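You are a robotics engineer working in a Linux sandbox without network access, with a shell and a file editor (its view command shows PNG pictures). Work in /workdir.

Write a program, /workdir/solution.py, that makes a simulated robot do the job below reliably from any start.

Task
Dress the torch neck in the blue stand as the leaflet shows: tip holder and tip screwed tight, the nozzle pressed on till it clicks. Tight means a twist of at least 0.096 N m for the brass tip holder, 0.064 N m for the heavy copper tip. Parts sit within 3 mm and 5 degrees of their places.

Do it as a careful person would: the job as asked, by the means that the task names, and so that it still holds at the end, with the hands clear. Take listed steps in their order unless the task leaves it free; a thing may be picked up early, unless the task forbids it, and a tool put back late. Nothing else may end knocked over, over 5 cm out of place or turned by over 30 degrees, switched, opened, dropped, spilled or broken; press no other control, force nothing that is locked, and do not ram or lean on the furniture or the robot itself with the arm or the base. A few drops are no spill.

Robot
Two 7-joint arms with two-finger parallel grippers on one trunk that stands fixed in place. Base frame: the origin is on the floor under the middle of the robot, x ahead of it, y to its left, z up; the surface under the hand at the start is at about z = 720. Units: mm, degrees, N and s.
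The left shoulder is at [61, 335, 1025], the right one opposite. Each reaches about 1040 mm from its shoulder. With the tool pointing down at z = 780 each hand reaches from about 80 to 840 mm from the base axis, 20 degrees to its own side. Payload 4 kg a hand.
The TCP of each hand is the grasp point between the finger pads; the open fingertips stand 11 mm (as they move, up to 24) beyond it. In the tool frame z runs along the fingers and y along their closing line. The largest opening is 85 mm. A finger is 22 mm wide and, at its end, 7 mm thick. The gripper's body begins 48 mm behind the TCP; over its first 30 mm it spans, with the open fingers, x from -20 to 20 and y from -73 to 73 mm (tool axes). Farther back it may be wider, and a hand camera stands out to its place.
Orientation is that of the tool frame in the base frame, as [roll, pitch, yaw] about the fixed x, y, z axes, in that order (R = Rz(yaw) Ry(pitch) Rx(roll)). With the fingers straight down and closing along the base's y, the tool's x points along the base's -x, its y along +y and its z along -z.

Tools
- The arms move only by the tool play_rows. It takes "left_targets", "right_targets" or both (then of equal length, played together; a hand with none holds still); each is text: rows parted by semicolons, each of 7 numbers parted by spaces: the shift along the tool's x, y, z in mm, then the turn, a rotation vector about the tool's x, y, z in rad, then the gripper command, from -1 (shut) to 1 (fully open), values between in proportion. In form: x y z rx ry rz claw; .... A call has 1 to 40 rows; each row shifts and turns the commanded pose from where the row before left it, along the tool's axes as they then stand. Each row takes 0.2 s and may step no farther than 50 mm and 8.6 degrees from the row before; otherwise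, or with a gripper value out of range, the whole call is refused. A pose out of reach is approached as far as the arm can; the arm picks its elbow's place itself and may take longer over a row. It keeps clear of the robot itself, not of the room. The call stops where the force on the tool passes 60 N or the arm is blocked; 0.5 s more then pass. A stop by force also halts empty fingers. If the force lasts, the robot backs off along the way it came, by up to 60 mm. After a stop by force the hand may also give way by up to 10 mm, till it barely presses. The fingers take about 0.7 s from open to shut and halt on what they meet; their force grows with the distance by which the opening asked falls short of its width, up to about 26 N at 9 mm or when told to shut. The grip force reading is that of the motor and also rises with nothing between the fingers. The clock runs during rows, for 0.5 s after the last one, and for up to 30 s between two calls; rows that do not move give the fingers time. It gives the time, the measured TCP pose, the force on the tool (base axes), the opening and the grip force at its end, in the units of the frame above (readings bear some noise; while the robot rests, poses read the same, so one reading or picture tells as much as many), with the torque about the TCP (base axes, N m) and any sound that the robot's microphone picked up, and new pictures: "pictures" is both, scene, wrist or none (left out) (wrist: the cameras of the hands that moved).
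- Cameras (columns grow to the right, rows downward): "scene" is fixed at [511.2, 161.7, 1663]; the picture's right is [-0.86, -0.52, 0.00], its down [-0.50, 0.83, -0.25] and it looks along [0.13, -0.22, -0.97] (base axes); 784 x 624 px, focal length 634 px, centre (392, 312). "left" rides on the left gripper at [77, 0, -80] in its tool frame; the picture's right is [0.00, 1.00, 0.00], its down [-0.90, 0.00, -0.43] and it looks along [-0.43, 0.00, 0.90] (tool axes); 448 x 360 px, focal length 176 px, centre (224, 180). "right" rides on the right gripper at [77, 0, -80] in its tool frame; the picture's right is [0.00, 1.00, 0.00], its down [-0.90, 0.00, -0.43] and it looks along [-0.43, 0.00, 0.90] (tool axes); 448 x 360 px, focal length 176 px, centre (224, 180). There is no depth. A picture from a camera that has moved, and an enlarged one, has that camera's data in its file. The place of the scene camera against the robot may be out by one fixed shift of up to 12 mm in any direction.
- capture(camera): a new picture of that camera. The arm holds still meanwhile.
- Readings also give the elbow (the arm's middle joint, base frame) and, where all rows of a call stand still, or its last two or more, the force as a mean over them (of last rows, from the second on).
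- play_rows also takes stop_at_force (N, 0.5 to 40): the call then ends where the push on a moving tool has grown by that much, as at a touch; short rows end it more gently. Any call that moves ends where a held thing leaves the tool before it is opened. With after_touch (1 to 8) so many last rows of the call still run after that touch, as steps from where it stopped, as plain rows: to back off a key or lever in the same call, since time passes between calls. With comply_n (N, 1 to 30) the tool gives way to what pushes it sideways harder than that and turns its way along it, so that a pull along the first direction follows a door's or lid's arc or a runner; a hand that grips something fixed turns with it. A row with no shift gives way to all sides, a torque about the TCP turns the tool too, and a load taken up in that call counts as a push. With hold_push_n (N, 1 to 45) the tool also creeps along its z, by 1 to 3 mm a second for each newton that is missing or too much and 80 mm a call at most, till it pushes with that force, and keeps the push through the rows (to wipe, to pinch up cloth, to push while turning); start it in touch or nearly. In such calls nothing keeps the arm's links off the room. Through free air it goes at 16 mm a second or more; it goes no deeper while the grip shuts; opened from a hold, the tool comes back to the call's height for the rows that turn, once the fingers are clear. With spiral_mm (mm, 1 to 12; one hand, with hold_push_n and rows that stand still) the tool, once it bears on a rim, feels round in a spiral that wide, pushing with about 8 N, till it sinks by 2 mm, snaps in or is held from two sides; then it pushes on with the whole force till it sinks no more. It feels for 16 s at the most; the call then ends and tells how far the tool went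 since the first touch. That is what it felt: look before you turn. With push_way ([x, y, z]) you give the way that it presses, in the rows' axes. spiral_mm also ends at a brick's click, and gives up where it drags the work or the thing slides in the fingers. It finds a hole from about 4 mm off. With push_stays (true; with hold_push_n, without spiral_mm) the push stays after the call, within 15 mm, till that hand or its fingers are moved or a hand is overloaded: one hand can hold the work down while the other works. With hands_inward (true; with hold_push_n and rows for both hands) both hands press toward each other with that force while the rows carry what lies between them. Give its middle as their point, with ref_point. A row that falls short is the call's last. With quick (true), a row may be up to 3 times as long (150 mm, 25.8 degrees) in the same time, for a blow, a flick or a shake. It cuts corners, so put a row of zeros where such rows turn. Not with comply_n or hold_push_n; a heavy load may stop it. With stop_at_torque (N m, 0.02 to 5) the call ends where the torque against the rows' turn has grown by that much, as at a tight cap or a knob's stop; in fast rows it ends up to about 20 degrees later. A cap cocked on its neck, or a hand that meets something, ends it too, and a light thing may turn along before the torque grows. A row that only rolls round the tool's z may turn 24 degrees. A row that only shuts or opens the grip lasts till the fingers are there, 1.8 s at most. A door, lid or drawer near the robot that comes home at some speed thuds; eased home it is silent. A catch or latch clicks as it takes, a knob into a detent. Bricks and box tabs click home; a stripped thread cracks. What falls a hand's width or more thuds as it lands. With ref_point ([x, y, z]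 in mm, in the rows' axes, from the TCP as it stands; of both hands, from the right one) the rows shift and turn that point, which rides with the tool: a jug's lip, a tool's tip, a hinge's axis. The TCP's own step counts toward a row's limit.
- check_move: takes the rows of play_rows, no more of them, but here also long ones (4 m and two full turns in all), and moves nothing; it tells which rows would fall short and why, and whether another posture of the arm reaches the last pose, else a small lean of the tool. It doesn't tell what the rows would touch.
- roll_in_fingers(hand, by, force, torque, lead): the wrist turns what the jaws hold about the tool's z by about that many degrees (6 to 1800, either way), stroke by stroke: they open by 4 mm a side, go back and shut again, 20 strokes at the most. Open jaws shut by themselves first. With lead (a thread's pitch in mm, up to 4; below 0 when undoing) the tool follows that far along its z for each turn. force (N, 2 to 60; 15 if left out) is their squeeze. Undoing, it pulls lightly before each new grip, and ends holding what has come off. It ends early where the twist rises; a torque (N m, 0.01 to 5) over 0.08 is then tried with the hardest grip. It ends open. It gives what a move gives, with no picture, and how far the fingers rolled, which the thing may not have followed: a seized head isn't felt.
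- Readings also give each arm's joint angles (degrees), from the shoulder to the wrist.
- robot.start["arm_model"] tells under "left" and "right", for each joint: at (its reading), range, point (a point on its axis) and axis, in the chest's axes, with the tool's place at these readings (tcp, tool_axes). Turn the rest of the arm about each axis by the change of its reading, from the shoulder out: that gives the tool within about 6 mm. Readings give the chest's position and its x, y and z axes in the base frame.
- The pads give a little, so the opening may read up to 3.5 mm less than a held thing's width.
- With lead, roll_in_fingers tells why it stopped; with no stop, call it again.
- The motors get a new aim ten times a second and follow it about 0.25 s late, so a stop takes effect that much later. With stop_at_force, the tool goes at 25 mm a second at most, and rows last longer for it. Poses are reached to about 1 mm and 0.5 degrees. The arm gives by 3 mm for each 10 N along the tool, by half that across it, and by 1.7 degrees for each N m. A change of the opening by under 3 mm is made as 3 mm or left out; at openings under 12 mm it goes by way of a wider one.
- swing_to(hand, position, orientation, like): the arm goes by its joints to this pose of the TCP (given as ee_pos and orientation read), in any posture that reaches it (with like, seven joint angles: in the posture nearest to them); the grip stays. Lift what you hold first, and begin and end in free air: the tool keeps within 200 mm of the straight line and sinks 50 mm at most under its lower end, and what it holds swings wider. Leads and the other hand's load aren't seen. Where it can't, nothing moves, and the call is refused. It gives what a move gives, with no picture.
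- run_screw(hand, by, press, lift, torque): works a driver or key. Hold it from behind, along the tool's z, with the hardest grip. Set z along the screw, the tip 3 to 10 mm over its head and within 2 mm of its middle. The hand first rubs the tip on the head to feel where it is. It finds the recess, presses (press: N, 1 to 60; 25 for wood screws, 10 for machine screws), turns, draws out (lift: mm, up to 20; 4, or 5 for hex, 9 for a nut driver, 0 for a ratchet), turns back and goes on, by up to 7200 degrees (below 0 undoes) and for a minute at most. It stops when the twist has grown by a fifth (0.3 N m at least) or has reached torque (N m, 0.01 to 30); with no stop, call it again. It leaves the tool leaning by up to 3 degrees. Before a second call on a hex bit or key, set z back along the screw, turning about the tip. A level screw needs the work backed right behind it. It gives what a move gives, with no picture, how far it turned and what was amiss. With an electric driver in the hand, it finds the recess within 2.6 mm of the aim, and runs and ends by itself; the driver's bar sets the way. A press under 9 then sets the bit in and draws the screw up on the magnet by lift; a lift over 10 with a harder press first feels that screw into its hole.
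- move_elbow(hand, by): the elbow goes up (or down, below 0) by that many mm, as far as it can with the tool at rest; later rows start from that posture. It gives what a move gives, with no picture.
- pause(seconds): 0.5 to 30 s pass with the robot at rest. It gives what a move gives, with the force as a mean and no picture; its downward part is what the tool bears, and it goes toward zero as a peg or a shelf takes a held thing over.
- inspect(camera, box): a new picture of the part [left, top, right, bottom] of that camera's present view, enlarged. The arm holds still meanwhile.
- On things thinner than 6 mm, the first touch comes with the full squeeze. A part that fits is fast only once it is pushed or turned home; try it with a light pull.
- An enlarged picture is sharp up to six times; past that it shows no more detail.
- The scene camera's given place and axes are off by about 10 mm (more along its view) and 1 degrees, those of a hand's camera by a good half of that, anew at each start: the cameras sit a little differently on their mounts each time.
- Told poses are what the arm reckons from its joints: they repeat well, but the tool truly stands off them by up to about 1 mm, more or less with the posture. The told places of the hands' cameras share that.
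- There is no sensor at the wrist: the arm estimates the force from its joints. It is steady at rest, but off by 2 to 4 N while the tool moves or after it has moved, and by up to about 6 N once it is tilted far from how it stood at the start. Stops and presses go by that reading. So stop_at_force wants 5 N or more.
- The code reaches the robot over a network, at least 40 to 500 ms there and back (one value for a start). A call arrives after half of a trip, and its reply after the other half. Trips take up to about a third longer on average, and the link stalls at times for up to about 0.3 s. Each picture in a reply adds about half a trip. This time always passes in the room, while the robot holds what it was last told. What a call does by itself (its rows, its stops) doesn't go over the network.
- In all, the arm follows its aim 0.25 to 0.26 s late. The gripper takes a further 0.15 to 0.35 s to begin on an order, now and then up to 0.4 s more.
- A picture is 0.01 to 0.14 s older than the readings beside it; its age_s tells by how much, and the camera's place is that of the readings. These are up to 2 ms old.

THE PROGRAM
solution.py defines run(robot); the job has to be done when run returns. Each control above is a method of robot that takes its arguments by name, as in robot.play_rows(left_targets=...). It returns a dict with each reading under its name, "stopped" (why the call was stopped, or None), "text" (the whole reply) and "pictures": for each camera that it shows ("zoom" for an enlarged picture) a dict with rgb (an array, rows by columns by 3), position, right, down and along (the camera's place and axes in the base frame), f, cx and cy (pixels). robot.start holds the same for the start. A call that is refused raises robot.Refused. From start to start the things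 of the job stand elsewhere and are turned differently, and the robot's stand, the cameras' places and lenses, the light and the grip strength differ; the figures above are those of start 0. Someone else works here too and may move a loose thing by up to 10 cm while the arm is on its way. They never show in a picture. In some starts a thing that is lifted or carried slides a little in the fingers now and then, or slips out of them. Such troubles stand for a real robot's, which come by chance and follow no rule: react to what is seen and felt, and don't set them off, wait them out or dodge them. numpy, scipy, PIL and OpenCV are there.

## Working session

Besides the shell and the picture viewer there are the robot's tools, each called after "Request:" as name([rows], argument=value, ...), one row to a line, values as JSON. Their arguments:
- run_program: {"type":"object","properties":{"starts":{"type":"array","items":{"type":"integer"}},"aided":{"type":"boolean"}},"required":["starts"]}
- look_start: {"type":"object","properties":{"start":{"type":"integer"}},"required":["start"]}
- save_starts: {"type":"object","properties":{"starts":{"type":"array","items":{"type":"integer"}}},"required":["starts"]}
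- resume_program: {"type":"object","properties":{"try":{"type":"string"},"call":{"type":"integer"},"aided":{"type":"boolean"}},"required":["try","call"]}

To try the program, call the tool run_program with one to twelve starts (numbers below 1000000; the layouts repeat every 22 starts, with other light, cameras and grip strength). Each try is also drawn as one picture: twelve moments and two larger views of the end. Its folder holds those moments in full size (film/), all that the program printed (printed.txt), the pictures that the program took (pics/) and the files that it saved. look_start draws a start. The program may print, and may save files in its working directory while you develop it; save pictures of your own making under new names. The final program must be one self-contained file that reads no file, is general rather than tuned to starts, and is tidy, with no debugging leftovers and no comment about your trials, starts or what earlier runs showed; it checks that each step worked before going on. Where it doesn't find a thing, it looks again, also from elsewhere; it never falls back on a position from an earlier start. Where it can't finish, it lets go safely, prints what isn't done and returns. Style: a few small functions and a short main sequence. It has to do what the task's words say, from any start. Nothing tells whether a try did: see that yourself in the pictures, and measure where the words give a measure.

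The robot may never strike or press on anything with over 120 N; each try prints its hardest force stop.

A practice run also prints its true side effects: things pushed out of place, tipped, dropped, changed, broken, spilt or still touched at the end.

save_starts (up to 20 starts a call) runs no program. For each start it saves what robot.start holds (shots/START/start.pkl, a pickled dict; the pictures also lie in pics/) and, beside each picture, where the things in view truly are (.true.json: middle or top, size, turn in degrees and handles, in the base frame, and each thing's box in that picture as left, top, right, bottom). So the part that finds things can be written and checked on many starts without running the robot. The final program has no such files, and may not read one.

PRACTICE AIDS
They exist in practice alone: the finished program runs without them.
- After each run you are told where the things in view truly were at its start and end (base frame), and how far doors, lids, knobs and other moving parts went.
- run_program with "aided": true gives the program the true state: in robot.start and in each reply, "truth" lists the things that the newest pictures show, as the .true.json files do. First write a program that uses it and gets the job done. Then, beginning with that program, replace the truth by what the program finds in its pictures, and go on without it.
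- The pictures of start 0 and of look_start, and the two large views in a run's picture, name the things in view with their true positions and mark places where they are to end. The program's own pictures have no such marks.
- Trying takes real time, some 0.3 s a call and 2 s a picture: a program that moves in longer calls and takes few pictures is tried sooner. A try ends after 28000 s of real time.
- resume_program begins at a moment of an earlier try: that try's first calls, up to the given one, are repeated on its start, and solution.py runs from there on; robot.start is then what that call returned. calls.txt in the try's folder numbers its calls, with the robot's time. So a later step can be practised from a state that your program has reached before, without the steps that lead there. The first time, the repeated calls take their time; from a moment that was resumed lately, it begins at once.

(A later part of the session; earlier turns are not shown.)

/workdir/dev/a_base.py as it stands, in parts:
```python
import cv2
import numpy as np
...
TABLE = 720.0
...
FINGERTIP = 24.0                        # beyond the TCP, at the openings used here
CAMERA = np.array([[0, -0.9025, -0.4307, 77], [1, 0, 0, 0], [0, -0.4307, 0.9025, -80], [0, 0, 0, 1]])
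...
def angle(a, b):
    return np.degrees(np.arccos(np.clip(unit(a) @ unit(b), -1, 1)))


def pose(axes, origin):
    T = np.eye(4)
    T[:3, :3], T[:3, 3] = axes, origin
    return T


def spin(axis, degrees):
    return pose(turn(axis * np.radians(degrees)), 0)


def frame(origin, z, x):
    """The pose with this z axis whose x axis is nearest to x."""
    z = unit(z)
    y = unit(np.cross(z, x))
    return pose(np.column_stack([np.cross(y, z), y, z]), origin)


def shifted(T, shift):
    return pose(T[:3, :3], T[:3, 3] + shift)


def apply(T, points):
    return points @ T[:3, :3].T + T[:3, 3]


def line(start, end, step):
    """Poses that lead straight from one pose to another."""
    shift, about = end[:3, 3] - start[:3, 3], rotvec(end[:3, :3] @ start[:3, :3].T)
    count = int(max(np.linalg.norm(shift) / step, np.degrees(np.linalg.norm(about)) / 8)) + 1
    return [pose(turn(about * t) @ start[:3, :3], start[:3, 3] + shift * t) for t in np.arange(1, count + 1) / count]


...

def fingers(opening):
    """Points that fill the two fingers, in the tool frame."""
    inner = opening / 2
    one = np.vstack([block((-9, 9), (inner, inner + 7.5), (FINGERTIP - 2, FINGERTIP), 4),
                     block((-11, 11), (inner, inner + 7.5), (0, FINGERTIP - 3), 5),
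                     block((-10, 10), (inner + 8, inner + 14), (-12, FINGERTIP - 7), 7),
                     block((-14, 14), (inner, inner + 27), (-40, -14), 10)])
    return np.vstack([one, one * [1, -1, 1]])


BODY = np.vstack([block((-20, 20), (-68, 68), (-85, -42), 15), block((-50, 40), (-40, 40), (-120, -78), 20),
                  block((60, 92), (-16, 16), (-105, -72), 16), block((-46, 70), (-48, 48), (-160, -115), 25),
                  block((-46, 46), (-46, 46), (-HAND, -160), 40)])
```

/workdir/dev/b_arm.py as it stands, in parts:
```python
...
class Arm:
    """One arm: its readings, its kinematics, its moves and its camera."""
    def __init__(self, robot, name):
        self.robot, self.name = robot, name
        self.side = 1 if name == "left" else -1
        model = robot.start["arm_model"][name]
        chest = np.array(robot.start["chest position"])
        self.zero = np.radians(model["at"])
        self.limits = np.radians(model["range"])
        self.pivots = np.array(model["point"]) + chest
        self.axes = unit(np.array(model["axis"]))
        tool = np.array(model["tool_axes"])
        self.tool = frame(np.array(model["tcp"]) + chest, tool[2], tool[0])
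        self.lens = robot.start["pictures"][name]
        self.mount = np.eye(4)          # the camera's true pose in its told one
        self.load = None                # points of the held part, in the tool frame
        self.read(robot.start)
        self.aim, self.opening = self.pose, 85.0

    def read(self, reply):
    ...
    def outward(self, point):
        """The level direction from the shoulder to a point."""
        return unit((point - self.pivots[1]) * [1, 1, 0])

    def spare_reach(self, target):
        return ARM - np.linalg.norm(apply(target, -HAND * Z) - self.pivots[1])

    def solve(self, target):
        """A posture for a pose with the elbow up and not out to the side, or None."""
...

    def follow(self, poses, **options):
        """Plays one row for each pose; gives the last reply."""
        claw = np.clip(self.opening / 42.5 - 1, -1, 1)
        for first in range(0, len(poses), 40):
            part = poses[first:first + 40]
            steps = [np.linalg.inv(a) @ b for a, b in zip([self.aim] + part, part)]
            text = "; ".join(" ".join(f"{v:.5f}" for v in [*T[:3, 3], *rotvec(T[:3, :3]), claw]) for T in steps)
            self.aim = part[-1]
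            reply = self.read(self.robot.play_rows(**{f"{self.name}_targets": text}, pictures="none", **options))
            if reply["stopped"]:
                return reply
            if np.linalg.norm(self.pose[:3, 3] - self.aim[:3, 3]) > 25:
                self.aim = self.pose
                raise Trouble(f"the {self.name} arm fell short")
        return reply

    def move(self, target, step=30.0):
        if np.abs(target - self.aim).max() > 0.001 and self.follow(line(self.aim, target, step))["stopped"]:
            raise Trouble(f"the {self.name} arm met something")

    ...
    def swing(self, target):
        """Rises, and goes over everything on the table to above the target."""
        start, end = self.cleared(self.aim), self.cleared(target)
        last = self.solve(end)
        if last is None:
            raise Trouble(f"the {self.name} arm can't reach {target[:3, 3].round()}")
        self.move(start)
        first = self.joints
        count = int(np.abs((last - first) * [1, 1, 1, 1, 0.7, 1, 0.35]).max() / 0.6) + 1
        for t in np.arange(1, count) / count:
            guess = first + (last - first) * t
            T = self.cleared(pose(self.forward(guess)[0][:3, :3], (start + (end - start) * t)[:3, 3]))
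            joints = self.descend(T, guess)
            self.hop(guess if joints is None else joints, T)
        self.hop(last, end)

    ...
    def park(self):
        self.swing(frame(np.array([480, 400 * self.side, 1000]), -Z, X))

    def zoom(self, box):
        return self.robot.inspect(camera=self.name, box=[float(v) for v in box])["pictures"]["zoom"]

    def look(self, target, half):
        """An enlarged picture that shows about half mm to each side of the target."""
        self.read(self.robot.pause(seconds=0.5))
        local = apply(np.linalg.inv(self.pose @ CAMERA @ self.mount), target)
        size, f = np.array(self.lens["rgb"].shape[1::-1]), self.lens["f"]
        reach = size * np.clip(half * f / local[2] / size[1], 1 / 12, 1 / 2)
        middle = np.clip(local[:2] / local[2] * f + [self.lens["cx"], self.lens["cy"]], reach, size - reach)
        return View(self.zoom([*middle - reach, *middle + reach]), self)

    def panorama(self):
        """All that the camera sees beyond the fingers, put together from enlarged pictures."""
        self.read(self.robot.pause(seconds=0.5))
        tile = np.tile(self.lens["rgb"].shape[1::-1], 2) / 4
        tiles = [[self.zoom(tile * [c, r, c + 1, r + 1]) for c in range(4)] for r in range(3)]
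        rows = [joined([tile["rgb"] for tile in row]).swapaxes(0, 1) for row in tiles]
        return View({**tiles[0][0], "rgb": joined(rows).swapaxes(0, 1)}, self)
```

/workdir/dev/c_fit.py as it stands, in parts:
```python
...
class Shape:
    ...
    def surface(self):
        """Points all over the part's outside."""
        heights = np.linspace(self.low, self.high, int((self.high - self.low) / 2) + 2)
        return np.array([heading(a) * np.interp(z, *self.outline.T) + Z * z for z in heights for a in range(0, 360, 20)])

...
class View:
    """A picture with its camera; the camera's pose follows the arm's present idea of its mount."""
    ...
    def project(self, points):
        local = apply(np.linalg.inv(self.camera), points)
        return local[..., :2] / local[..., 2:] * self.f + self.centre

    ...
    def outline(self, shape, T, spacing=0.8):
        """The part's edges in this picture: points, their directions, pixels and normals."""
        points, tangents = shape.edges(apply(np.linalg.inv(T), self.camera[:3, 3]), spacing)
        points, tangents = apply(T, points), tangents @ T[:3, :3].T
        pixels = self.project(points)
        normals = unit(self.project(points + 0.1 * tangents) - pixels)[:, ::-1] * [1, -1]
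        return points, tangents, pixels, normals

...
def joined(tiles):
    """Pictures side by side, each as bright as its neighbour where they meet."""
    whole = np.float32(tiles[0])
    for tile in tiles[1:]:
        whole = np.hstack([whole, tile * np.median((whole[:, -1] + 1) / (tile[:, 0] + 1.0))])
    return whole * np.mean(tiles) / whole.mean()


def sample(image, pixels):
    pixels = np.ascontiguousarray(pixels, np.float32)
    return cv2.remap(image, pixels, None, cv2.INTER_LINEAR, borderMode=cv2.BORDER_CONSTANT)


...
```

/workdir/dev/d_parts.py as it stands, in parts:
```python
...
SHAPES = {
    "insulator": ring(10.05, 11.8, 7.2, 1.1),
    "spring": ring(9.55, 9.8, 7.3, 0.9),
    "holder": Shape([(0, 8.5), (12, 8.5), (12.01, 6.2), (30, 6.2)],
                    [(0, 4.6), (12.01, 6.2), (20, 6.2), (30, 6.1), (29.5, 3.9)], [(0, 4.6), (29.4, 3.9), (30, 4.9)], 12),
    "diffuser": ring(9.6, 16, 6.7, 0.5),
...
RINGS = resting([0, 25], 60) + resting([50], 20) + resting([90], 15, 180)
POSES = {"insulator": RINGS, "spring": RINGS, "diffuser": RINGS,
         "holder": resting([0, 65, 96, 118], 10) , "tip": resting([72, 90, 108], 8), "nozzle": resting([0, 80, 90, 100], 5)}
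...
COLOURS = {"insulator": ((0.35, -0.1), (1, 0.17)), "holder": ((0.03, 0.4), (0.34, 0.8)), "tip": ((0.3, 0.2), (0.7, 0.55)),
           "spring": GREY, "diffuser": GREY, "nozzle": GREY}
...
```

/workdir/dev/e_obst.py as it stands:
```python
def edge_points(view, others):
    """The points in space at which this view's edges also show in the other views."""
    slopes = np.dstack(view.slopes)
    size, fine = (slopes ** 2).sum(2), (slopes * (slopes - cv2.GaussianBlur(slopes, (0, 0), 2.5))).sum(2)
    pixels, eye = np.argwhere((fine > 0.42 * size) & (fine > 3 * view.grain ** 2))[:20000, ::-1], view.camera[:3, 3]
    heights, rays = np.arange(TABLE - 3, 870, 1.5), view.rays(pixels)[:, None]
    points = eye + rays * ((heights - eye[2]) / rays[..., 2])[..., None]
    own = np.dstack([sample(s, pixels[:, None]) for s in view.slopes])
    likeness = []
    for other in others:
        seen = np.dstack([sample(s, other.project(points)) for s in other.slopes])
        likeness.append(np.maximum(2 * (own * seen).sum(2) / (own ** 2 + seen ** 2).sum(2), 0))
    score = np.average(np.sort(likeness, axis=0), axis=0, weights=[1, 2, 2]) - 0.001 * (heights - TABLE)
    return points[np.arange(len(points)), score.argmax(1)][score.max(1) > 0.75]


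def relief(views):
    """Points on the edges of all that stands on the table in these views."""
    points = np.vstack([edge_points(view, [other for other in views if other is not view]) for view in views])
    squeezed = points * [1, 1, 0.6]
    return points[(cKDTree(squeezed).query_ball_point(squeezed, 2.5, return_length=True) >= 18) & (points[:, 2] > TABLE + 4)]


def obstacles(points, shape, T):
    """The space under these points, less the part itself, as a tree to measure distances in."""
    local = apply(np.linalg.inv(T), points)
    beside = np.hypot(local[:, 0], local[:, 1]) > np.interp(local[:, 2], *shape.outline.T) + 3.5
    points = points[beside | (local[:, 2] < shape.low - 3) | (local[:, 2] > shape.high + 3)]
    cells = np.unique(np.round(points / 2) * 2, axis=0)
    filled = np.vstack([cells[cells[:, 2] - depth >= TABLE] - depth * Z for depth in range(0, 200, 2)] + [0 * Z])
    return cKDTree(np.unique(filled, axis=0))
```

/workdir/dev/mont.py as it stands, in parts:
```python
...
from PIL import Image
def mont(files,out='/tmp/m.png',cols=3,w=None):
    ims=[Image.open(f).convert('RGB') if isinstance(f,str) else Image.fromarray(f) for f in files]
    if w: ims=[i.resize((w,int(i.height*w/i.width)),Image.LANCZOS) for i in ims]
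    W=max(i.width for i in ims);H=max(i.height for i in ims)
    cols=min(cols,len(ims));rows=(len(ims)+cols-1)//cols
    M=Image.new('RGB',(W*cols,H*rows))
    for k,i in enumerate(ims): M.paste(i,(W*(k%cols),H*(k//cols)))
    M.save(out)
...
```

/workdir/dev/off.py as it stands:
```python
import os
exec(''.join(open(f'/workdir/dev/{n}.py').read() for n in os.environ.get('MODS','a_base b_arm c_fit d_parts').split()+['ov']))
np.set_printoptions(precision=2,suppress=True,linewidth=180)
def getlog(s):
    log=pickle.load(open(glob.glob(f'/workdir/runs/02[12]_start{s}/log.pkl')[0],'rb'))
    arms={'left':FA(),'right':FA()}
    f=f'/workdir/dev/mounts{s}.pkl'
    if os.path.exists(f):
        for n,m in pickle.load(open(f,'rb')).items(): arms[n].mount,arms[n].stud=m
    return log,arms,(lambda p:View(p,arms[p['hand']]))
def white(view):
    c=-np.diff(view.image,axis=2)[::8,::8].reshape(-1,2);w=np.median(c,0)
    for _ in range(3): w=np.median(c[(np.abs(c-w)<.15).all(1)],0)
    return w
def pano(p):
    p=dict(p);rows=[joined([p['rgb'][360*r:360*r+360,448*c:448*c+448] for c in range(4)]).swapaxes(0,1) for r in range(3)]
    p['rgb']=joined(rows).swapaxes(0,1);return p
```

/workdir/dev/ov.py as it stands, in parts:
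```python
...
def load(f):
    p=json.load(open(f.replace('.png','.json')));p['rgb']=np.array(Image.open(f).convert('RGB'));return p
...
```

```bash
cd /workdir; sed -i 's/^import cv2$/from collections import namedtuple\n\nimport cv2/' dev/a_base.py
cat > dev/f_plan.py <<'E'


# ---------------------------------------------------------------- choosing a grasp

Part = namedtuple("Part", "name shape colour poses zone seat perch")
PARTS = [Part(name, SHAPES[name], COLOURS[name], POSES[name], zone, seat, perch) for name, zone, seat, perch in (
    ("insulator", (0, 11.8), 0, 0), ("spring", (0, 9.8), 12, 12), ("holder", (13, 30), 23, 29), ("diffuser", (0, 16), 35, 35),
    ("tip", (8.5, 30), 45, 50), ("nozzle", (0, 55), 0, 0))]
GAP = 4.0                               # between an open finger and the part


def diameter(part):
    return 2 * np.interp(np.mean(part.zone), *part.shape.outline.T)


def standing(arm, held, point, rise):
    """The tool pose that stands the held part upright on a point and can rise from there, or None."""
    T = np.linalg.inv(held)
    way, out = T[:3, 2] + 0.1 * T[:3, 0], arm.outward(point)
    towards = np.degrees(np.arctan2(out[1], out[0]) - np.arctan2(way[1], way[0]))
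    for aside in (0, -15, 15, -30, 30, -45, -60):
        low = shifted(spin(Z, towards + aside * arm.side) @ T, point)
        if all(arm.spare_reach(P) > 15 and arm.solve(P) is not None for P in (low, shifted(low, rise * Z))):
            return low
    return None


def holds(part, slant):
    """Poses of the part in the tool frame, its axis slanting so from the hand's, each with a cost."""
    low, high = part.zone
    turned = spin(Y, 180 - slant) @ pose(np.eye(3), -Z * (low + high) / 2)
    contact = apply(turned, np.arange(low + 0.25, high, 0.5)[:, None] * Z)
    hand, back = fingers(diameter(part)), apply(turned, part.shape.surface())[:, 2].min()
    for x in np.arange(-6, 7) * max(2, (high - low) / 12):
        for z in range(int(-36 - back), 45):
            held, on_pad = shifted(turned, [x, 0, z]), contact + [x, 0, z]
            depth = np.clip(np.min([11 - np.abs(on_pad[:, 0]), FINGERTIP - on_pad[:, 2], on_pad[:, 2]], axis=0) / 5, 0, 1)
            if depth.sum() > 5 and (part.zone[1] > 50 or apply(np.linalg.inv(held), hand)[:, 2].min() > low):
                lever = np.linalg.norm(np.average(on_pad, axis=0, weights=depth) - apply(held, part.shape.middle))
                yield held, 1.5 - min(depth.sum() / 20, 1.5) + lever / 40 + abs(on_pad[:, 0] @ depth / depth.sum()) / 40


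def grasps(arm, part, T, stud):
    """All grasps from above that keep the fingers off what the part rests on: cost, tool pose, fit to set it on."""
    floor = apply(T, part.shape.surface())[:, 2].min() + 1.2
    hand, found = fingers(diameter(part)), []
    ends = [T, T @ pose(np.diag([1, -1, -1]), 2 * part.shape.middle)] if part.poses is RINGS else [T]
    rolled = [end @ spin(Z, roll) for end in ends for roll in upward(end) + np.arange(0, 360, 15)]
    for slant in range(-165, 181, 15):
        options = list(holds(part, slant))
        reach = options and standing(arm, options[0][0], stud + Z * part.perch, 60) is not None
        for held, cost in options:
            tool = np.linalg.inv(held)
            direct = reach and apply(tool, BODY)[:, 2].min() + part.perch > -5
            for end in rolled:
                G = end @ tool
                if G[2, 2] < -0.65 and (hand @ G[2, :3]).min() + G[2, 3] > floor:
                    found.append((cost + angle(G[:3, 2], -Z) / 70 + 2 * (not direct), G, direct, end))
    return sorted(found, key=lambda item: item[0])


def upward(T):
    """The turn about a part's axis that brings its x axis highest."""
    return np.degrees(np.arctan2(T[2, 1], T[2, 0]))


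def crowding(tree, G, opening):
    """How near the hand comes to the obstacles, or to the leaflet that leans back behind the work."""
    body = apply(G, BODY)
    near = [margin - np.minimum(tree.query(points, distance_upper_bound=margin)[0], margin)
            for points, margin in ((apply(G, fingers(opening)), 4.0), (body, 12.0))]
    beyond = body[:, 0] - 0.4 * (body[:, 2] - TABLE) - max(G[0, 3] + 20, 830)
    return (near[0] ** 2).sum() / 40 + (near[1] ** 2).sum() / 100 + max(beyond.max(), 0) / 10


def choose_grasp(arm, part, T, tree, stud):
    """The best grasp that the arm reaches: its cost, the tool pose, whether the part can be set on so, the part's pose."""
    best, reached = (np.inf,), {}
    for cost, G, direct, end in grasps(arm, part, T, stud):
        if cost >= best[0]:
            break
        key = G[:3, :3].round(2).tobytes()
        if key not in reached:
            poses = G, G @ pose(np.eye(3), -70 * Z)
            reached[key] = all(arm.spare_reach(P) > 20 and arm.solve(P) is not None for P in poses)
        if reached[key]:
            cost += crowding(tree, G, diameter(part) + 2 * GAP)
            best = min(best, (cost, G, direct, end), key=lambda item: item[0])
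    return best
E
sed -i 's/^def fingers(opening):/@cache\ndef fingers(opening):/; s/^from collections import namedtuple$/from collections import namedtuple\nfrom functools import cache/' dev/a_base.py
cat > /tmp/plan.py <<'E'
import os;os.environ['OMP_NUM_THREADS']='1';os.environ['MODS']='a_base b_arm c_fit d_parts e_obst f_plan'
exec(open('/workdir/dev/off.py').read())
poses=pickle.load(open('/workdir/dev/poses.pkl','rb'))
class RB: pass
def one(s):
    log,arms,V=getlog(s);rb=RB();rb.start=pickle.load(open(f'/workdir/shots/{s}/start.pkl','rb'))
    A={n:Arm(rb,n) for n in ('left','right')};o=''
    for k,part in enumerate(PARTS):
        out,t,c=log['close'][part.name];T=poses[s][part.name];arm=A['left' if k<3 else 'right']
        f=f'/tmp/rel{s}{part.name}.npy'
        if not os.path.exists(f): np.save(f,relief([V(x[1]) for x in out]))
        t0=time.time();tree=obstacles(np.load(f),part.shape,T);stud=arms['left'].stud;stud=stud[:3,3] if stud.ndim==2 else stud
        b=choose_grasp(arm,part,T,tree,stud)
        if len(b)==1: o+=f'{s} {part.name} none\n';continue
        cost,G,direct,end=b;H=np.linalg.inv(G)@end
        o+=f'{s} {part.name:9s} cost {cost:.2f} crowd {crowding(tree,G,diameter(part)+8):.2f} lean {angle(G[:3,2],-Z):.0f} slant {np.degrees(np.arctan2(H[0,2],-H[2,2])):.0f} mid {apply(H,Z*np.mean(part.zone))[[0,2]].round()} {"" if direct else "INDIRECT"} {time.time()-t0:.0f}s\n'
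    return o
from multiprocessing import Pool
with Pool(2) as p: print(''.join(p.map(one,[int(a) for a in sys.argv[1:]] or range(12),1)))
E
timeout 570 python3 /tmp/plan.py
```

```text
0 insulator cost 1.14 crowd 0.00 lean 15 slant -15 mid [ 6. 20.]  1s
0 spring    cost 1.37 crowd 0.00 lean 17 slant -15 mid [ 6. 21.]  1s
0 holder    cost 1.58 crowd 0.40 lean 6 slant 90 mid [-6. 21.]  1s
0 diffuser  cost 1.13 crowd 0.10 lean 1 slant 0 mid [-2. 23.]  3s
0 tip       cost 5.24 crowd 4.26 lean 1 slant 90 mid [-10.  20.]  1s
0 nozzle    cost 2.43 crowd 0.65 lean 21 slant 75 mid [ 9. 20.]  3s
1 insulator cost 1.15 crowd 0.00 lean 16 slant -15 mid [ 6. 20.]  1s
1 spring    cost 1.63 crowd 0.16 lean 16 slant -15 mid [-0. 23.]  1s
1 holder none
1 diffuser  cost 1.11 crowd 0.09 lean 0 slant 0 mid [-2. 23.]  2s
1 tip       cost 0.78 crowd 0.00 lean 1 slant 90 mid [-8. 20.]  1s
1 nozzle    cost 2.59 crowd 0.00 lean 34 slant -135 mid [14.  3.] INDIRECT 4s
2 insulator cost 1.14 crowd 0.00 lean 15 slant -15 mid [ 6. 20.]  1s
2 spring    cost 3.26 crowd 1.31 lean 30 slant 30 mid [-10.  22.]  3s
2 holder    cost 1.42 crowd 0.02 lean 6 slant 90 mid [-10.  20.]  1s
2 diffuser  cost 2.07 crowd 0.21 lean 30 slant -30 mid [10. 25.]  2s
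2 tip       cost 0.38 crowd 0.02 lean 1 slant 90 mid [-4. 20.]  1s
2 nozzle    cost 1.07 crowd 0.57 lean 15 slant 75 mid [-5. 21.]  2s
3 insulator cost 0.80 crowd 0.00 lean 0 slant 0 mid [-0. 20.]  1s
3 spring    cost 1.00 crowd 0.00 lean 1 slant 0 mid [-0. 21.]  1s
3 holder    cost 1.82 crowd 0.04 lean 16 slant 90 mid [-6. 23.]  1s
3 diffuser  cost 1.25 crowd 0.05 lean 0 slant 0 mid [ 0. 25.]  3s
3 tip       cost 9.62 crowd 8.12 lean 15 slant -75 mid [-0. 23.]  1s
3 nozzle    cost 4.24 crowd 1.40 lean 33 slant 60 mid [28. 10.]  3s
4 insulator cost 0.80 crowd 0.00 lean 0 slant 0 mid [ 0. 20.]  1s
4 spring    cost 1.47 crowd 0.13 lean 15 slant -15 mid [ 6. 21.]  1s
4 holder    cost 2.09 crowd 0.71 lean 21 slant 75 mid [-2. 22.]  1s
4 diffuser  cost 2.56 crowd 1.07 lean 1 slant 90 mid [-12.  21.]  1s
4 tip       cost 1.48 crowd 0.00 lean 15 slant 90 mid [-4. 23.]  1s
4 nozzle    cost 1.56 crowd 1.06 lean 0 slant 90 mid [-18.  21.]  2s
5 insulator cost 1.59 crowd 0.00 lean 30 slant -30 mid [ 2. 23.]  1s
5 spring    cost 1.34 crowd 0.00 lean 15 slant -15 mid [ 6. 21.]  1s
5 holder    cost 0.98 crowd 0.00 lean 6 slant 90 mid [-6. 20.]  1s
5 diffuser  cost 3.30 crowd 1.12 lean 45 slant 45 mid [-12.  25.]  2s
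5 tip       cost 0.36 crowd 0.00 lean 1 slant 90 mid [-4. 20.]  1s
5 nozzle    cost 7.12 crowd 2.12 lean 48 slant 135 mid [14. 39.] INDIRECT 3s
6 insulator cost 0.80 crowd 0.00 lean 0 slant 0 mid [ 0. 20.]  1s
6 spring    cost 1.00 crowd 0.00 lean 0 slant 0 mid [ 0. 21.]  1s
6 holder    cost 0.98 crowd 0.00 lean 6 slant 90 mid [-6. 20.]  1s
6 diffuser  cost 1.25 crowd 0.16 lean 15 slant 15 mid [-2. 22.]  2s
6 tip       cost 1.52 crowd 0.05 lean 15 slant 90 mid [-4. 23.]  1s
6 nozzle    cost 4.08 crowd 0.89 lean 15 slant -105 mid [-14.  24.] INDIRECT 3s
7 insulator cost 1.13 crowd 0.00 lean 15 slant -15 mid [ 6. 20.]  1s
7 spring    cost 2.16 crowd 0.54 lean 30 slant -30 mid [ 8. 21.]  3s
7 holder    cost 11.69 crowd 10.00 lean 6 slant 90 mid [-12.  21.]  1s
7 diffuser  cost 1.29 crowd 0.03 lean 15 slant 15 mid [-4. 23.]  2s
7 tip       cost 7.17 crowd 5.51 lean 15 slant 90 mid [-8. 23.]  1s
7 nozzle    cost 0.69 crowd 0.38 lean 15 slant 90 mid [-18.  19.]  2s
8 insulator cost 1.13 crowd 0.00 lean 15 slant -15 mid [ 6. 20.]  1s
8 spring    cost 1.62 crowd 0.03 lean 8 slant 45 mid [-10.  23.]  1s
8 holder    cost 1.29 crowd 0.10 lean 6 slant 90 mid [-8. 20.]  1s
8 diffuser  cost 2.05 crowd 0.34 lean 30 slant -30 mid [ 4. 25.]  6s
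8 tip       cost 0.47 crowd 0.13 lean 0 slant 90 mid [-4. 20.]  1s
8 nozzle    cost 0.57 crowd 0.46 lean 7 slant 75 mid [-14.  22.]  2s
9 insulator cost 0.80 crowd 0.00 lean 0 slant 0 mid [ 0. 20.]  1s
9 spring    cost 1.00 crowd 0.00 lean 0 slant 0 mid [ 0. 21.]  1s
9 holder    cost 1.90 crowd 0.39 lean 3 slant -60 mid [ 6. 24.]  2s
9 diffuser  cost 1.39 crowd 0.47 lean 30 slant -30 mid [ 6. 18.]  2s
9 tip       cost 1.04 crowd 0.68 lean 1 slant 90 mid [-4. 20.]  1s
9 nozzle    cost 2.29 crowd 1.15 lean 33 slant -60 mid [14. 29.]  3s
10 insulator cost 1.13 crowd 0.00 lean 15 slant -15 mid [ 6. 20.]  1s
10 spring    cost 1.72 crowd 0.05 lean 14 slant 45 mid [-10.  23.]  1s
10 holder    cost 0.98 crowd 0.00 lean 6 slant 90 mid [-6. 20.]  1s
10 diffuser  cost 1.56 crowd 0.03 lean 15 slant 15 mid [-6. 25.]  2s
10 tip none
10 nozzle    cost 3.42 crowd 0.08 lean 15 slant 90 mid [23. 19.] INDIRECT 3s
11 insulator cost 1.44 crowd 0.00 lean 30 slant 30 mid [-6. 21.]  1s
11 spring    cost 1.62 crowd 0.00 lean 30 slant 30 mid [-8. 21.]  1s
11 holder    cost 0.98 crowd 0.00 lean 6 slant 90 mid [-6. 20.]  1s
11 diffuser  cost 1.41 crowd 0.09 lean 16 slant 15 mid [-6. 23.]  2s
11 tip       cost 0.35 crowd 0.00 lean 0 slant 90 mid [-4. 20.]  1s
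11 nozzle    cost 25.64 crowd 21.36 lean 30 slant 90 mid [23. 22.] INDIRECT 3s
```

```bash
cd /workdir; python3 - <<'E'
s=open('dev/e_obst.py').read()
s=s.replace('''    cells = np.unique(np.round(points / 2) * 2, axis=0)
''','''    points = points[points[:, 2] > apply(T, shape.surface())[:, 2].min() + 6.5]
    cells = np.unique(np.round(points / 2) * 2, axis=0) - 3 * Z
''')
open('dev/e_obst.py','w').write(s)
s=open('dev/f_plan.py').read()
s=s.replace('''def standing(arm, held, point, rise):
    """The tool pose that stands the held part upright on a point and can rise from there, or None."""''','''def standing(arm, held, point, top):
    """The tool pose that stands the held part upright on a point and can lift it over the height top, or None."""''')
s=s.replace("shifted(low, rise * Z)","shifted(low, Z * (top + 10 - point[2]))")
s=s.replace("def grasps(arm, part, T, stud):","def grasps(arm, part, T, stud, top):").replace("tree, stud):","tree, stud, top):").replace("in grasps(arm, part, T, stud)","in grasps(arm, part, T, stud, top)")
s=s.replace("upward(end) + np.arange(0, 360, 15)]","upward(end) + ANGLES]").replace("for slant in range(-165, 181, 15):","for slant in ANGLES:")
s=s.replace("reach = options and standing(arm, options[0][0], stud + Z * part.perch, 60) is not None","reach = options and -35 <= slant <= 95 and standing(arm, options[0][0], stud + Z * part.perch, top) is not None")
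s=s.replace("GAP = 4.0 ","ANGLES = np.add.outer([-180, -90, 0, 90], [-30, -20, -12, -6, 0, 6, 12, 20, 30, 45]).ravel()\nGAP = 4.0 ")
open('dev/f_plan.py','w').write(s)
s=open('/tmp/plan.py').read()
s=s.replace("tree,stud)","tree,stud,797+[32,32,32,53,53,83][k])")
open('/tmp/plan.py','w').write(s)
E
timeout 570 python3 /tmp/plan.py | awk '$4>1.3 || NF<6 || $2=="nozzle"'
```

```text
0 tip       cost 3.29 crowd 2.40 lean 8 slant 84 mid [-2. 22.]  2s
0 nozzle    cost 1.07 crowd 0.01 lean 23 slant 70 mid [14. 14.]  2s
1 holder    cost 2.39 crowd 0.64 lean 14 slant 90 mid [-6. 23.]  1s
1 nozzle    cost 2.42 crowd 0.03 lean 25 slant 120 mid [-14.  10.] INDIRECT 6s
2 spring    cost 2.16 crowd 0.62 lean 6 slant -6 mid [ 8. 23.]  5s
2 holder    cost 1.36 crowd 0.17 lean 6 slant 90 mid [-8. 20.]  1s
2 diffuser  cost 1.52 crowd 0.09 lean 20 slant 20 mid [-8. 23.]  3s
2 nozzle    cost 0.31 crowd 0.06 lean 9 slant 84 mid [-9. 20.]  2s
3 holder    cost 1.40 crowd 0.18 lean 8 slant 90 mid [-6. 21.]  1s
3 tip       cost 6.52 crowd 5.44 lean 12 slant 78 mid [-0. 22.]  2s
3 nozzle    cost 2.45 crowd 0.33 lean 46 slant 45 mid [-5. 33.]  4s
4 spring    cost 1.35 crowd 0.04 lean 12 slant 12 mid [-6. 21.]  2s
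4 diffuser  cost 2.20 crowd 0.49 lean 14 slant 84 mid [-12.  22.]  2s
4 nozzle    cost 0.79 crowd 0.69 lean 6 slant 84 mid [-14.  21.]  2s
5 insulator cost 1.46 crowd 0.13 lean 20 slant -20 mid [ 2. 22.]  2s
5 diffuser  cost 2.42 crowd 0.60 lean 30 slant 30 mid [-4. 26.]  3s
5 nozzle    cost 6.46 crowd 1.48 lean 47 slant 135 mid [14. 39.] INDIRECT 7s
6 tip       cost 1.41 crowd 0.00 lean 13 slant 84 mid [-2. 23.]  1s
6 nozzle    cost 3.08 crowd 0.06 lean 13 slant -102 mid [-18.  23.] INDIRECT 5s
7 spring    cost 2.07 crowd 0.45 lean 30 slant -30 mid [ 8. 21.]  5s
7 holder    cost 9.06 crowd 7.27 lean 6 slant 90 mid [-12.  22.]  1s
7 tip       cost 3.90 crowd 2.46 lean 8 slant 84 mid [-8. 23.]  2s
7 nozzle    cost 0.33 crowd 0.14 lean 6 slant 90 mid [-18.  19.]  2s
8 spring    cost 1.53 crowd 0.10 lean 18 slant 60 mid [-8. 21.]  1s
8 diffuser  cost 1.55 crowd 0.38 lean 30 slant -30 mid [ 2. 21.]  8s
8 nozzle    cost 0.41 crowd 0.31 lean 6 slant 84 mid [-14.  15.]  3s
9 nozzle    cost 1.74 crowd 0.64 lean 32 slant 60 mid [-18.  30.]  3s
10 spring    cost 1.60 crowd 0.04 lean 8 slant 60 mid [-10.  22.]  1s
10 tip       cost 3.18 crowd 0.00 lean 6 slant -96 mid [10. 20.] INDIRECT 2s
10 nozzle    cost 2.50 crowd 0.72 lean 21 slant 70 mid [18. 15.]  4s
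11 insulator cost 1.44 crowd 0.00 lean 30 slant 30 mid [-6. 21.]  1s
11 spring    cost 1.62 crowd 0.00 lean 30 slant -30 mid [ 8. 21.]  1s
11 nozzle    cost 22.69 crowd 18.13 lean 30 slant 90 mid [23. 23.] INDIRECT 7s
```

```bash
cd /workdir; cat > /tmp/pv.py <<'E'
import os;os.environ['OMP_NUM_THREADS']='1';os.environ['MODS']='a_base b_arm c_fit d_parts e_obst f_plan'
exec(open('/workdir/dev/off.py').read())
poses=pickle.load(open('/workdir/dev/poses.pkl','rb'))
class RB: pass
def one(a):
    s,k=map(int,a.split(','))
    log,arms,V=getlog(s);rb=RB();rb.start=pickle.load(open(f'/workdir/shots/{s}/start.pkl','rb'))
    part=PARTS[k];out,t,c=log['close'][part.name];T=poses[s][part.name];arm=Arm(rb,'left' if k<3 else 'right')
    f=f'/tmp/rel{s}{part.name}.npy'
    if not os.path.exists(f): np.save(f,relief([V(x[1]) for x in out]))
    tree=obstacles(np.load(f),part.shape,T);stud=arms['left'].stud;stud=stud[:3,3] if stud.ndim==2 else stud
    cost,G,direct,end=choose_grasp(arm,part,T,tree,stud,797+[32,32,32,53,53,83][k])
    R=80 if k==5 else 40;K=220/R;v=V(out[0][1])
    g=np.stack(np.meshgrid(c[1]-np.arange(-R,R,1/K),c[0]-np.arange(-R,R,1/K)),-1)[...,::-1]
    im=np.clip(sample(v.rgb,v.project(np.dstack([g,np.full(g.shape[:2],c[2])]))),0,255).astype(np.uint8)//2+60
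    P=tree.data[np.argsort(tree.data[:,2])];P=P[(np.abs(P[:,:2]-c[:2])<R-1).all(1)]
    px=lambda p:(int((c[1]-p[1]+R)*K),int((c[0]-p[0]+R)*K))
    for p,col in zip(P,cv2.applyColorMap(np.uint8(np.clip((P[:,2:]-720)*4,0,255)),cv2.COLORMAP_JET)[:,0,::-1]): cv2.circle(im,px(p),2,col.tolist(),-1)
    F=fingers(diameter(part)+8)
    for p in apply(G,F[F[:,2]>15]): cv2.circle(im,px(p),2,(255,255,255),-1)
    cv2.line(im,px(G[:3,3]),px(apply(G,CAMERA[:3,3])),(255,0,255))
    cv2.putText(im,f'{a} {cost:.1f} {direct}',(5,20),0,.6,(255,255,0),2)
    return im
from multiprocessing import Pool
with Pool(2) as p: mont(p.map(one,sys.argv[1:],1),'/tmp/m.png',4)
E
timeout 500 python3 /tmp/pv.py 0,4 3,4 7,2 7,4 5,5 6,5 1,5 2,1 7,1 8,3 5,3 3,5
```

```text
(no output)
```

View /tmp/m.png

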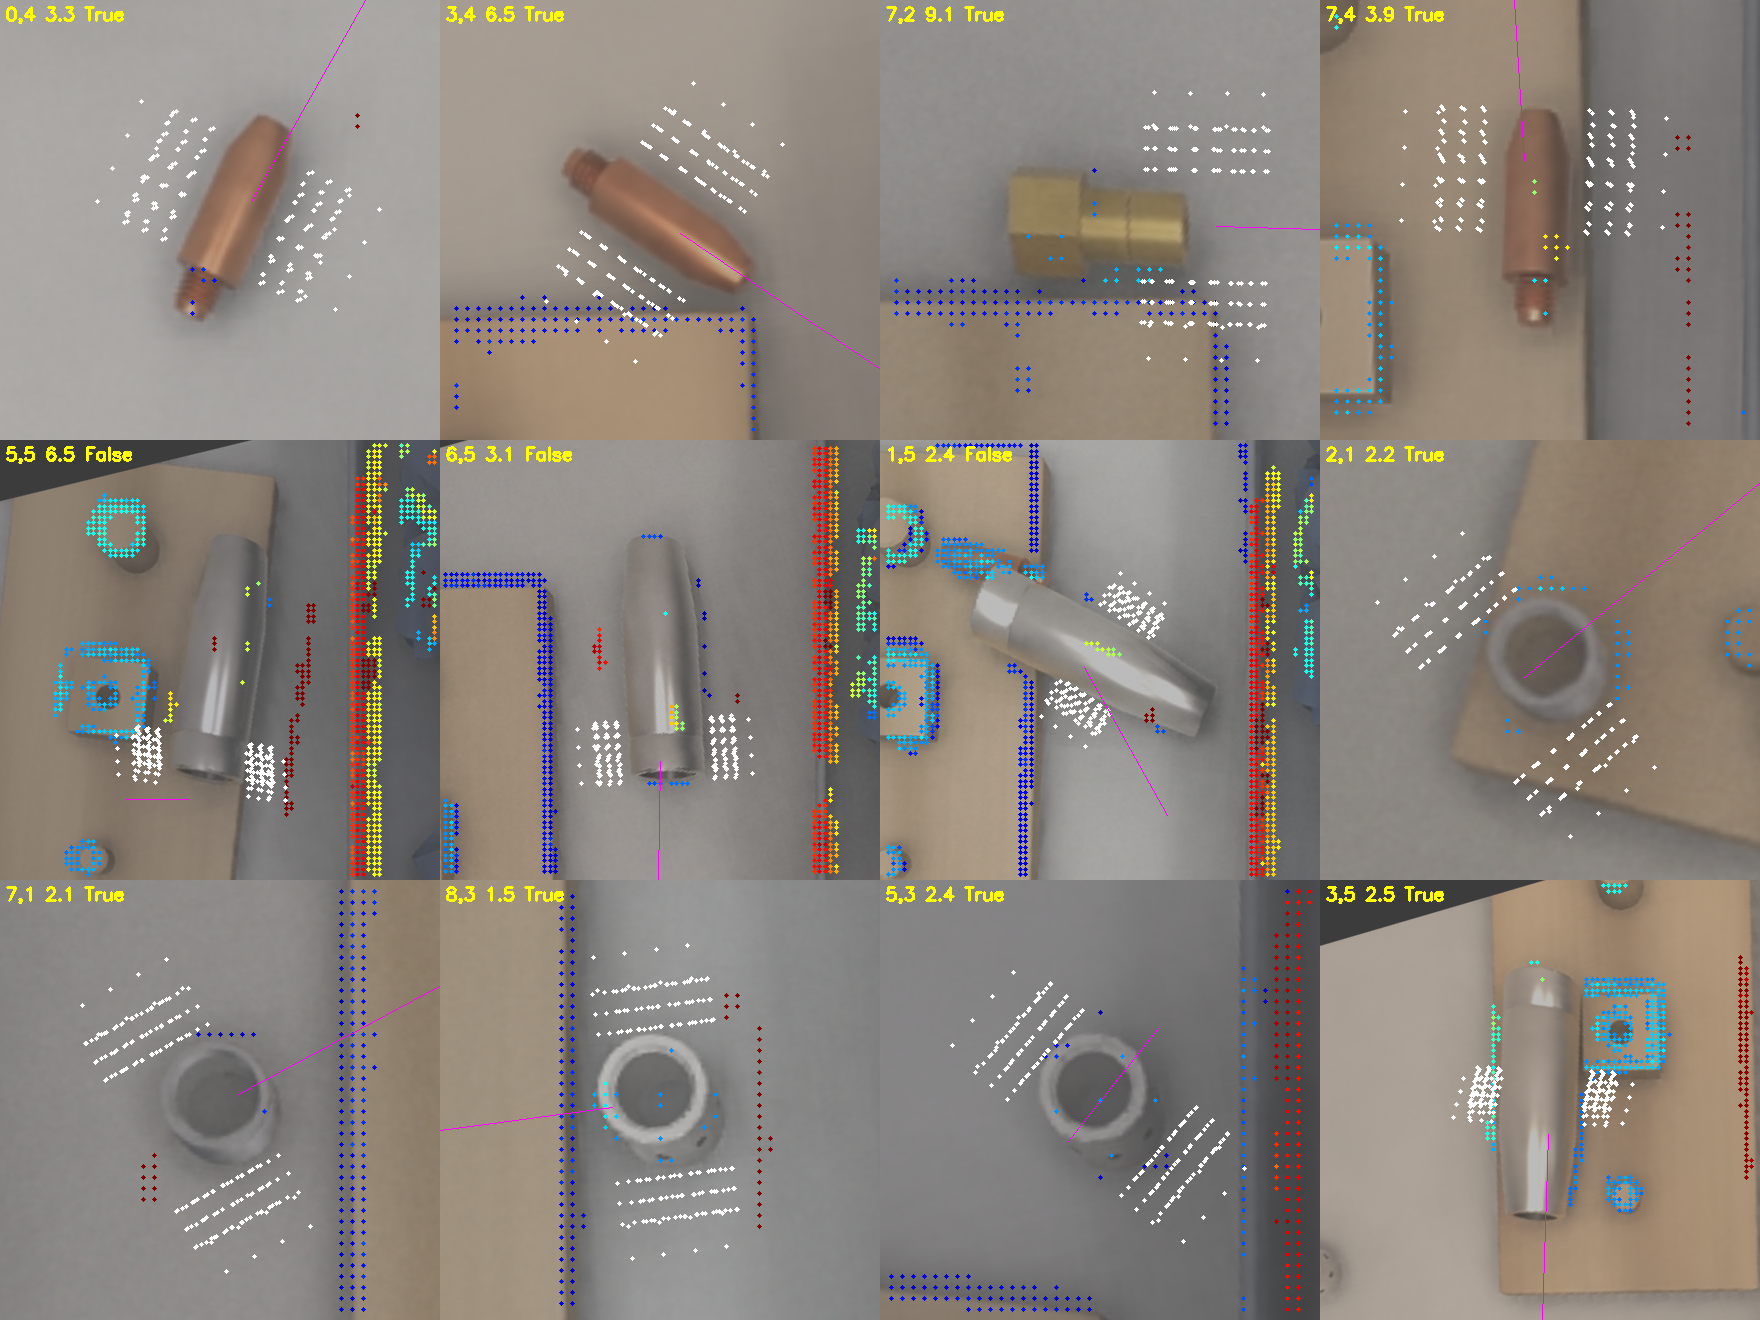

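```bash
cd /workdir; python3 - <<'E'
import re
# ---- arm additions
s=open('dev/b_arm.py').read()
s=s.replace('''        self.load = None                # points of the held part, in the tool frame
''','''        self.white = np.zeros(2)        # the chroma that the camera gives the grey table
        self.load = None                # points of the held part, in the tool frame
        self.other, self.parked = None, True
''')
s=s.replace('''        self.move(start)
        first = self.joints
''','''        if not self.other.parked:
            self.other.park()
        self.parked = False
        self.move(start)
        first = self.joints
''')
s=s.replace('''1000]), -Z, X))
''','''1000]), -Z, X))
        self.parked = True

    def leaning(self, places, local, lean=15):
        """Tool poses, all turned alike and leaning outward, that bring a point of the tool to each of the places."""
        upright = frame(0, -Z, self.outward(np.mean(places, axis=0)))
        for lean in range(lean, 70, 5):
            T = upright @ spin(Y, lean)
            poses = [shifted(T, place - apply(T, local)) for place in places]
            if min(map(self.spare_reach, poses)) > 35:
                break
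        return poses
''')
s=s.replace('''        return View({**tiles[0][0], "rgb": joined(rows).swapaxes(0, 1)}, self)''','''        view = View({**tiles[0][0], "rgb": joined(rows).swapaxes(0, 1)}, self)
        chroma = view.chroma()[::8, ::8].reshape(-1, 2)
        grey = np.median(chroma, axis=0)
        for _ in range(3):
            grey = np.median(chroma[(np.abs(chroma - grey) < 0.15).all(1)], axis=0)
        self.white = self.white + grey * (not self.white.any())
        return view''')
open('dev/b_arm.py','w').write(s)
s=open('dev/a_base.py').read()
s=s.replace('''def apply(T, points):''','''def along(T, shift):
    """The pose shifted along its own axes."""
    return shifted(T, T[:3, :3] @ shift)


def apply(T, points):''')
open('dev/a_base.py','w').write(s)
s=open('dev/e_obst.py').read()
s=s.replace("weights=[1, 2, 2]","weights=np.minimum(np.arange(len(others)) + 1, 2)")
open('dev/e_obst.py','w').write(s)
s=open('dev/off.py').read()
s+="FA.white=np.zeros(2)\n"
open('dev/off.py','w').write(s)
E
cat > dev/f_plan.py <<'E'


# ---------------------------------------------------------------- choosing a grasp

Part = namedtuple("Part", "name shape colour poses zone hem seat perch entry")
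PARTS = [Part(name, SHAPES[name], COLOURS[name], POSES[name], *rest) for name, *rest in (
    ("insulator", (0, 11.8), 0, 0, 0, 20), ("spring", (0, 9.8), 0, 12, 12, 24), ("holder", (13, 30), 13, 23, 29, 30.2),
    ("diffuser", (0, 16), 0, 35, 35, 47), ("tip", (8, 30), 5.5, 45, 50, 51.2), ("nozzle", (0, 55), 20, 0, 0, 20))]
Grasp = namedtuple("Grasp", "cost tool part width direct")
ANGLES = np.add.outer([-180, -90, 0, 90], [-30, -20, -12, -6, 0, 6, 12, 20, 30, 45]).ravel()
GAP = 3.0                               # between an open finger and the part


def diameter(part):
    return 2 * np.interp(np.mean(part.zone), *part.shape.outline.T)


def standing(arm, held, point, top):
    """The tool pose that stands the held part upright on a point and can lift it over the height top, or None."""
    T = np.linalg.inv(held)
    way, out = T[:3, 2] + 0.1 * T[:3, 0], arm.outward(point)
    towards = np.degrees(np.arctan2(out[1], out[0]) - np.arctan2(way[1], way[0]))
    for aside in (0, -15, 15, -30, 30, -45, -60):
        low = shifted(spin(Z, towards + aside * arm.side) @ T, point)
        if arm.reaches(low, shifted(low, Z * (top + 10 - point[2]))):
            return low
    return None


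def holds(part, slant):
    """Poses of the part held by its sides, its axis slanting so from the hand's, each with a cost."""
    low, high = part.zone
    turned = along(spin(Y, 180 - slant), -Z * (low + high) / 2)
    contact = apply(turned, np.arange(low + 0.25, high, 0.5)[:, None] * Z)
    back = apply(turned, part.shape.surface())[:, 2].min()
    for x in np.arange(-8, 9) * max(2, (high - low) / 14):
        for z in range(int(-36 - back), 45):
            held, on_pad = shifted(turned, [x, 0, z]), contact + [x, 0, z]
            depth = np.clip(np.min([11 - np.abs(on_pad[:, 0]), FINGERTIP - on_pad[:, 2], on_pad[:, 2]], axis=0) / 5, 0, 1)
            if depth.sum() > 5:
                centre = depth @ on_pad / depth.sum()
                lever = np.linalg.norm(centre - apply(held, part.shape.middle)) + abs(centre[0])
                yield held, max(1.5 - depth.sum() / 20, 0) + lever / 40


def ways_to_hold(arm, part, stud, top):
    """Tool poses in the part's frame: cost, pose, width between the pads, whether the part can be set on so."""
    width = diameter(part)
    for slant in ANGLES:
        options = list(holds(part, slant))
        reach = options and -35 <= slant <= 95 and standing(arm, options[0][0], stud + Z * part.perch, top) is not None
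        for held, cost in options:
            tool = np.linalg.inv(held)
            free = apply(tool, fingers(width))[:, 2].min() > part.hem
            direct = reach and free and apply(tool, BODY)[:, 2].min() + part.perch > -5
            if free or not part.shape.hexagon:
                yield cost + 2 * (not direct), tool, width, direct
    for side, x, z in np.ndindex(2, 7, 8) if part.shape.high < 60 else ():
        tool = along(frame(part.shape.middle, -X, Y * (2 * side - 1)), [6 - 2 * x, 0, -14 - z])
        yield 3 + abs(x - 3) / 10 + z / 10, tool, part.shape.high, False


def grasps(arm, part, T, stud, top):
    """All grasps from above that keep the fingers off what the part rests on; the best first."""
    floor = apply(T, part.shape.surface())[:, 2].min() + 1.2
    ends = [T, T @ pose(np.diag([1, -1, -1]), 2 * part.shape.middle)] if part.poses is RINGS else [T]
    rolled = np.array([end @ spin(Z, np.degrees(np.arctan2(end[2, 1], end[2, 0])) + roll) for end in ends for roll in ANGLES])
    found = []
    for cost, tool, width, direct in ways_to_hold(arm, part, stud, top):
        tools = rolled @ tool
        lowest = (tools[:, 2, :3] @ fingers(width + 2 * GAP).T).min(1) + tools[:, 2, 3]
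        for k in np.flatnonzero((tools[:, 2, 2] < -0.65) & (lowest > floor)):
            found.append(Grasp(cost + np.arccos(min(-tools[k, 2, 2], 1)) / 1.2, tools[k], rolled[k], width, direct))
    return sorted(found, key=lambda grasp: grasp.cost)


def crowding(tree, tool, opening):
    """How near the hand comes to the obstacles, or to the leaflet that leans back behind the work."""
    body = apply(tool, BODY)
    near = [margin - np.minimum(tree.query(points, distance_upper_bound=margin)[0], margin)
            for points, margin in ((apply(tool, fingers(opening)), 3.5), (body, 12.0))]
    beyond = body[:, 0] - 0.4 * (body[:, 2] - TABLE) - max(tool[0, 3] + 20, 830)
    return (near[0] ** 2).sum() / 25 + (near[1] ** 2).sum() / 100 + max(beyond.max(), 0) / 10


def choose_grasp(arm, part, T, tree, stud, top, failed=()):
    """The best grasp that the arm reaches and that is unlike those that failed, or None."""
    best, reached = None, {}
    for grasp in grasps(arm, part, T, stud, top):
        if best and grasp.cost >= best.cost:
            break
        key = grasp.tool[:3, :3].round(2).tobytes()
        if key not in reached:
            reached[key] = arm.reaches(grasp.tool, along(grasp.tool, -70 * Z))
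        if reached[key]:
            tips = apply(grasp.tool, fingers(grasp.width)[::20])
            alike = sum(np.abs(apply(tool, fingers(grasp.width)[::20]) - tips).mean() < 4 for tool in failed)
            cost = grasp.cost + crowding(tree, grasp.tool, grasp.width + 2 * GAP) + 3 * alike
            if not best or cost < best.cost:
                best = grasp._replace(cost=cost)
    return best
E
python3 - <<'E'
s=open('/workdir/dev/b_arm.py').read()
s=s.replace('''    def follow(self''','''    def reaches(self, *targets):
        return all(self.spare_reach(T) > 15 and self.solve(T) is not None for T in targets)

    def follow(self''')
open('/workdir/dev/b_arm.py','w').write(s)
s=open('/tmp/plan.py').read()
s=s.replace("if len(b)==1:","if not b:").replace("cost,G,direct,end=b;","cost,G,end,w,direct=b;").replace("diameter(part)+8","w+6").replace("{time.time()","w {w:.0f} {time.time()")
open('/tmp/plan.py','w').write(s)
E
timeout 570 python3 /tmp/plan.py 1 3 7 10 11 | awk '$4>1.3 || NF<6 || $2=="nozzle"'; cat dev/t3.py | head -70
```

```text
1 holder    cost 4.20 crowd 0.00 lean 14 slant -157 mid [ 6. 21.] INDIRECT w 30 2s
1 nozzle    cost 2.46 crowd 0.08 lean 25 slant 120 mid [-12.   9.] INDIRECT w 27 5s
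3 tip       cost 3.73 crowd 2.77 lean 6 slant 84 mid [ 2. 22.]  w 12 2s
3 nozzle    cost 2.58 crowd 0.51 lean 46 slant 45 mid [-4. 32.]  w 27 3s
7 spring    cost 2.13 crowd 0.41 lean 30 slant -30 mid [ 8. 22.]  w 19 6s
7 holder    cost 3.83 crowd 0.05 lean 6 slant -132 mid [-2. 20.] INDIRECT w 30 2s
7 tip       cost 3.76 crowd 2.33 lean 8 slant 84 mid [-8. 23.]  w 12 3s
7 nozzle    cost 0.49 crowd 0.32 lean 9 slant 84 mid [-16.  21.]  w 27 2s
10 spring    cost 1.59 crowd 0.04 lean 8 slant 60 mid [-10.  20.]  w 19 2s
10 tip       cost 2.49 crowd 0.00 lean 6 slant -96 mid [ 0. 21.] INDIRECT w 12 2s
10 nozzle    cost 3.30 crowd 0.01 lean 6 slant 90 mid [24. 19.] INDIRECT w 27 5s
11 insulator cost 1.45 crowd 0.00 lean 30 slant 30 mid [-6. 21.]  w 20 2s
11 spring    cost 1.63 crowd 0.00 lean 30 slant 30 mid [-8. 21.]  w 19 2s
11 nozzle    cost 28.90 crowd 24.57 lean 12 slant -90 mid [-24.  23.] INDIRECT w 27 7s

def leaning(out, lean, side=0):
    return unit(-Z+out*np.tan(np.radians(lean))+np.cross(Z,out)*np.tan(np.radians(side)))
def run(robot):
    robot=Spy(robot)
    L,R=Arm(robot,'left'),Arm(robot,'right')
    log={'survey':[],'left':[],'right':[],'fingers':[]}
    def keep(key,v,extra=None): log[key].append(dict(rgb=v.rgb,position=v.told[:3,3],right=v.told[:3,0],along=v.told[:3,2],f=v.f,cx=v.centre[0]+.5,cy=v.centre[1]+.5,hand=v.arm.name,tool=v.arm.pose,q=v.arm.joints,w=v.arm.width,extra=extra))
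    def at(cam):
        T=frame(np.zeros(3),leaning(X,15),X);return shifted(T,cam-T[:3,:3]@EYE)
    for a in (L,R): a.swing(at(np.array([640,340*a.side,1100.])))
    truth={}
    for a in (L,R):
        for y in (340,110):
            a.move(at(np.array([640,y*a.side,1100.])))
            for x in (590,800):
                keep('survey',a.look(np.array([x,y*a.side,730.]),125))
            keep('survey',a.look(np.array([690,y*a.side,730.]),500))
            truth.update({t['name']:t for t in robot.truth})
        a.move(at(np.array([500,450*a.side,1100.])))
    log['truth']=truth
    s=truth['blue torch neck stand'];stud=np.array([*s['centre'][:2],812])+heading(s['yaw'])*30
    if CAL:
      for a in (L,R):
        out=unit((stud-a.pivots[1])*[1,1,0])
        for lean,side,spin,p in [(0,0,0,(0,0,85)),(0,0,90,(0,0,85)),(0,0,180,(0,0,85)),(0,0,270,(0,0,85)),(0,0,0,(70,70,150)),(0,0,90,(70,-70,110)),(0,0,0,(0,0,200)),(0,0,0,(80,0,85)),
              (35,0,0,(0,0,85)),(15,25,0,(0,0,85)),(15,-25,0,(0,0,85)),(35,0,90,(40,0,100))]:
            for base in (5,15,25,35,45):
                T=frame(np.zeros(3),leaning(out,base),out)
                if a.spare_reach(shifted(T,stud-T[:3,:3]@[0,0,85]))>45: break
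            T=frame(np.zeros(3),leaning(out,min(base+lean,65),side),out)@pose(turn(Z*np.radians(spin)),np.zeros(3))
            T=shifted(T,stud-T[:3,:3]@p)
            try: a.swing(T)
            except Exception as e: print(lean,side,spin,p,e);continue
            robot.pause(seconds=.5)
            keep(a.name,a.look(stud,30),(lean,side,spin,p))
        a.swing(at(np.array([500,450*a.side,1100.])))
        for o in (40,14):
            a.grip(o);a.read(robot.pause(seconds=.5))
            keep('fingers',a.look(apply(a.pose,np.array([5,0,5.])),32))
    pickle.dump(log,open('log.pkl','wb'))
CAL=True
```

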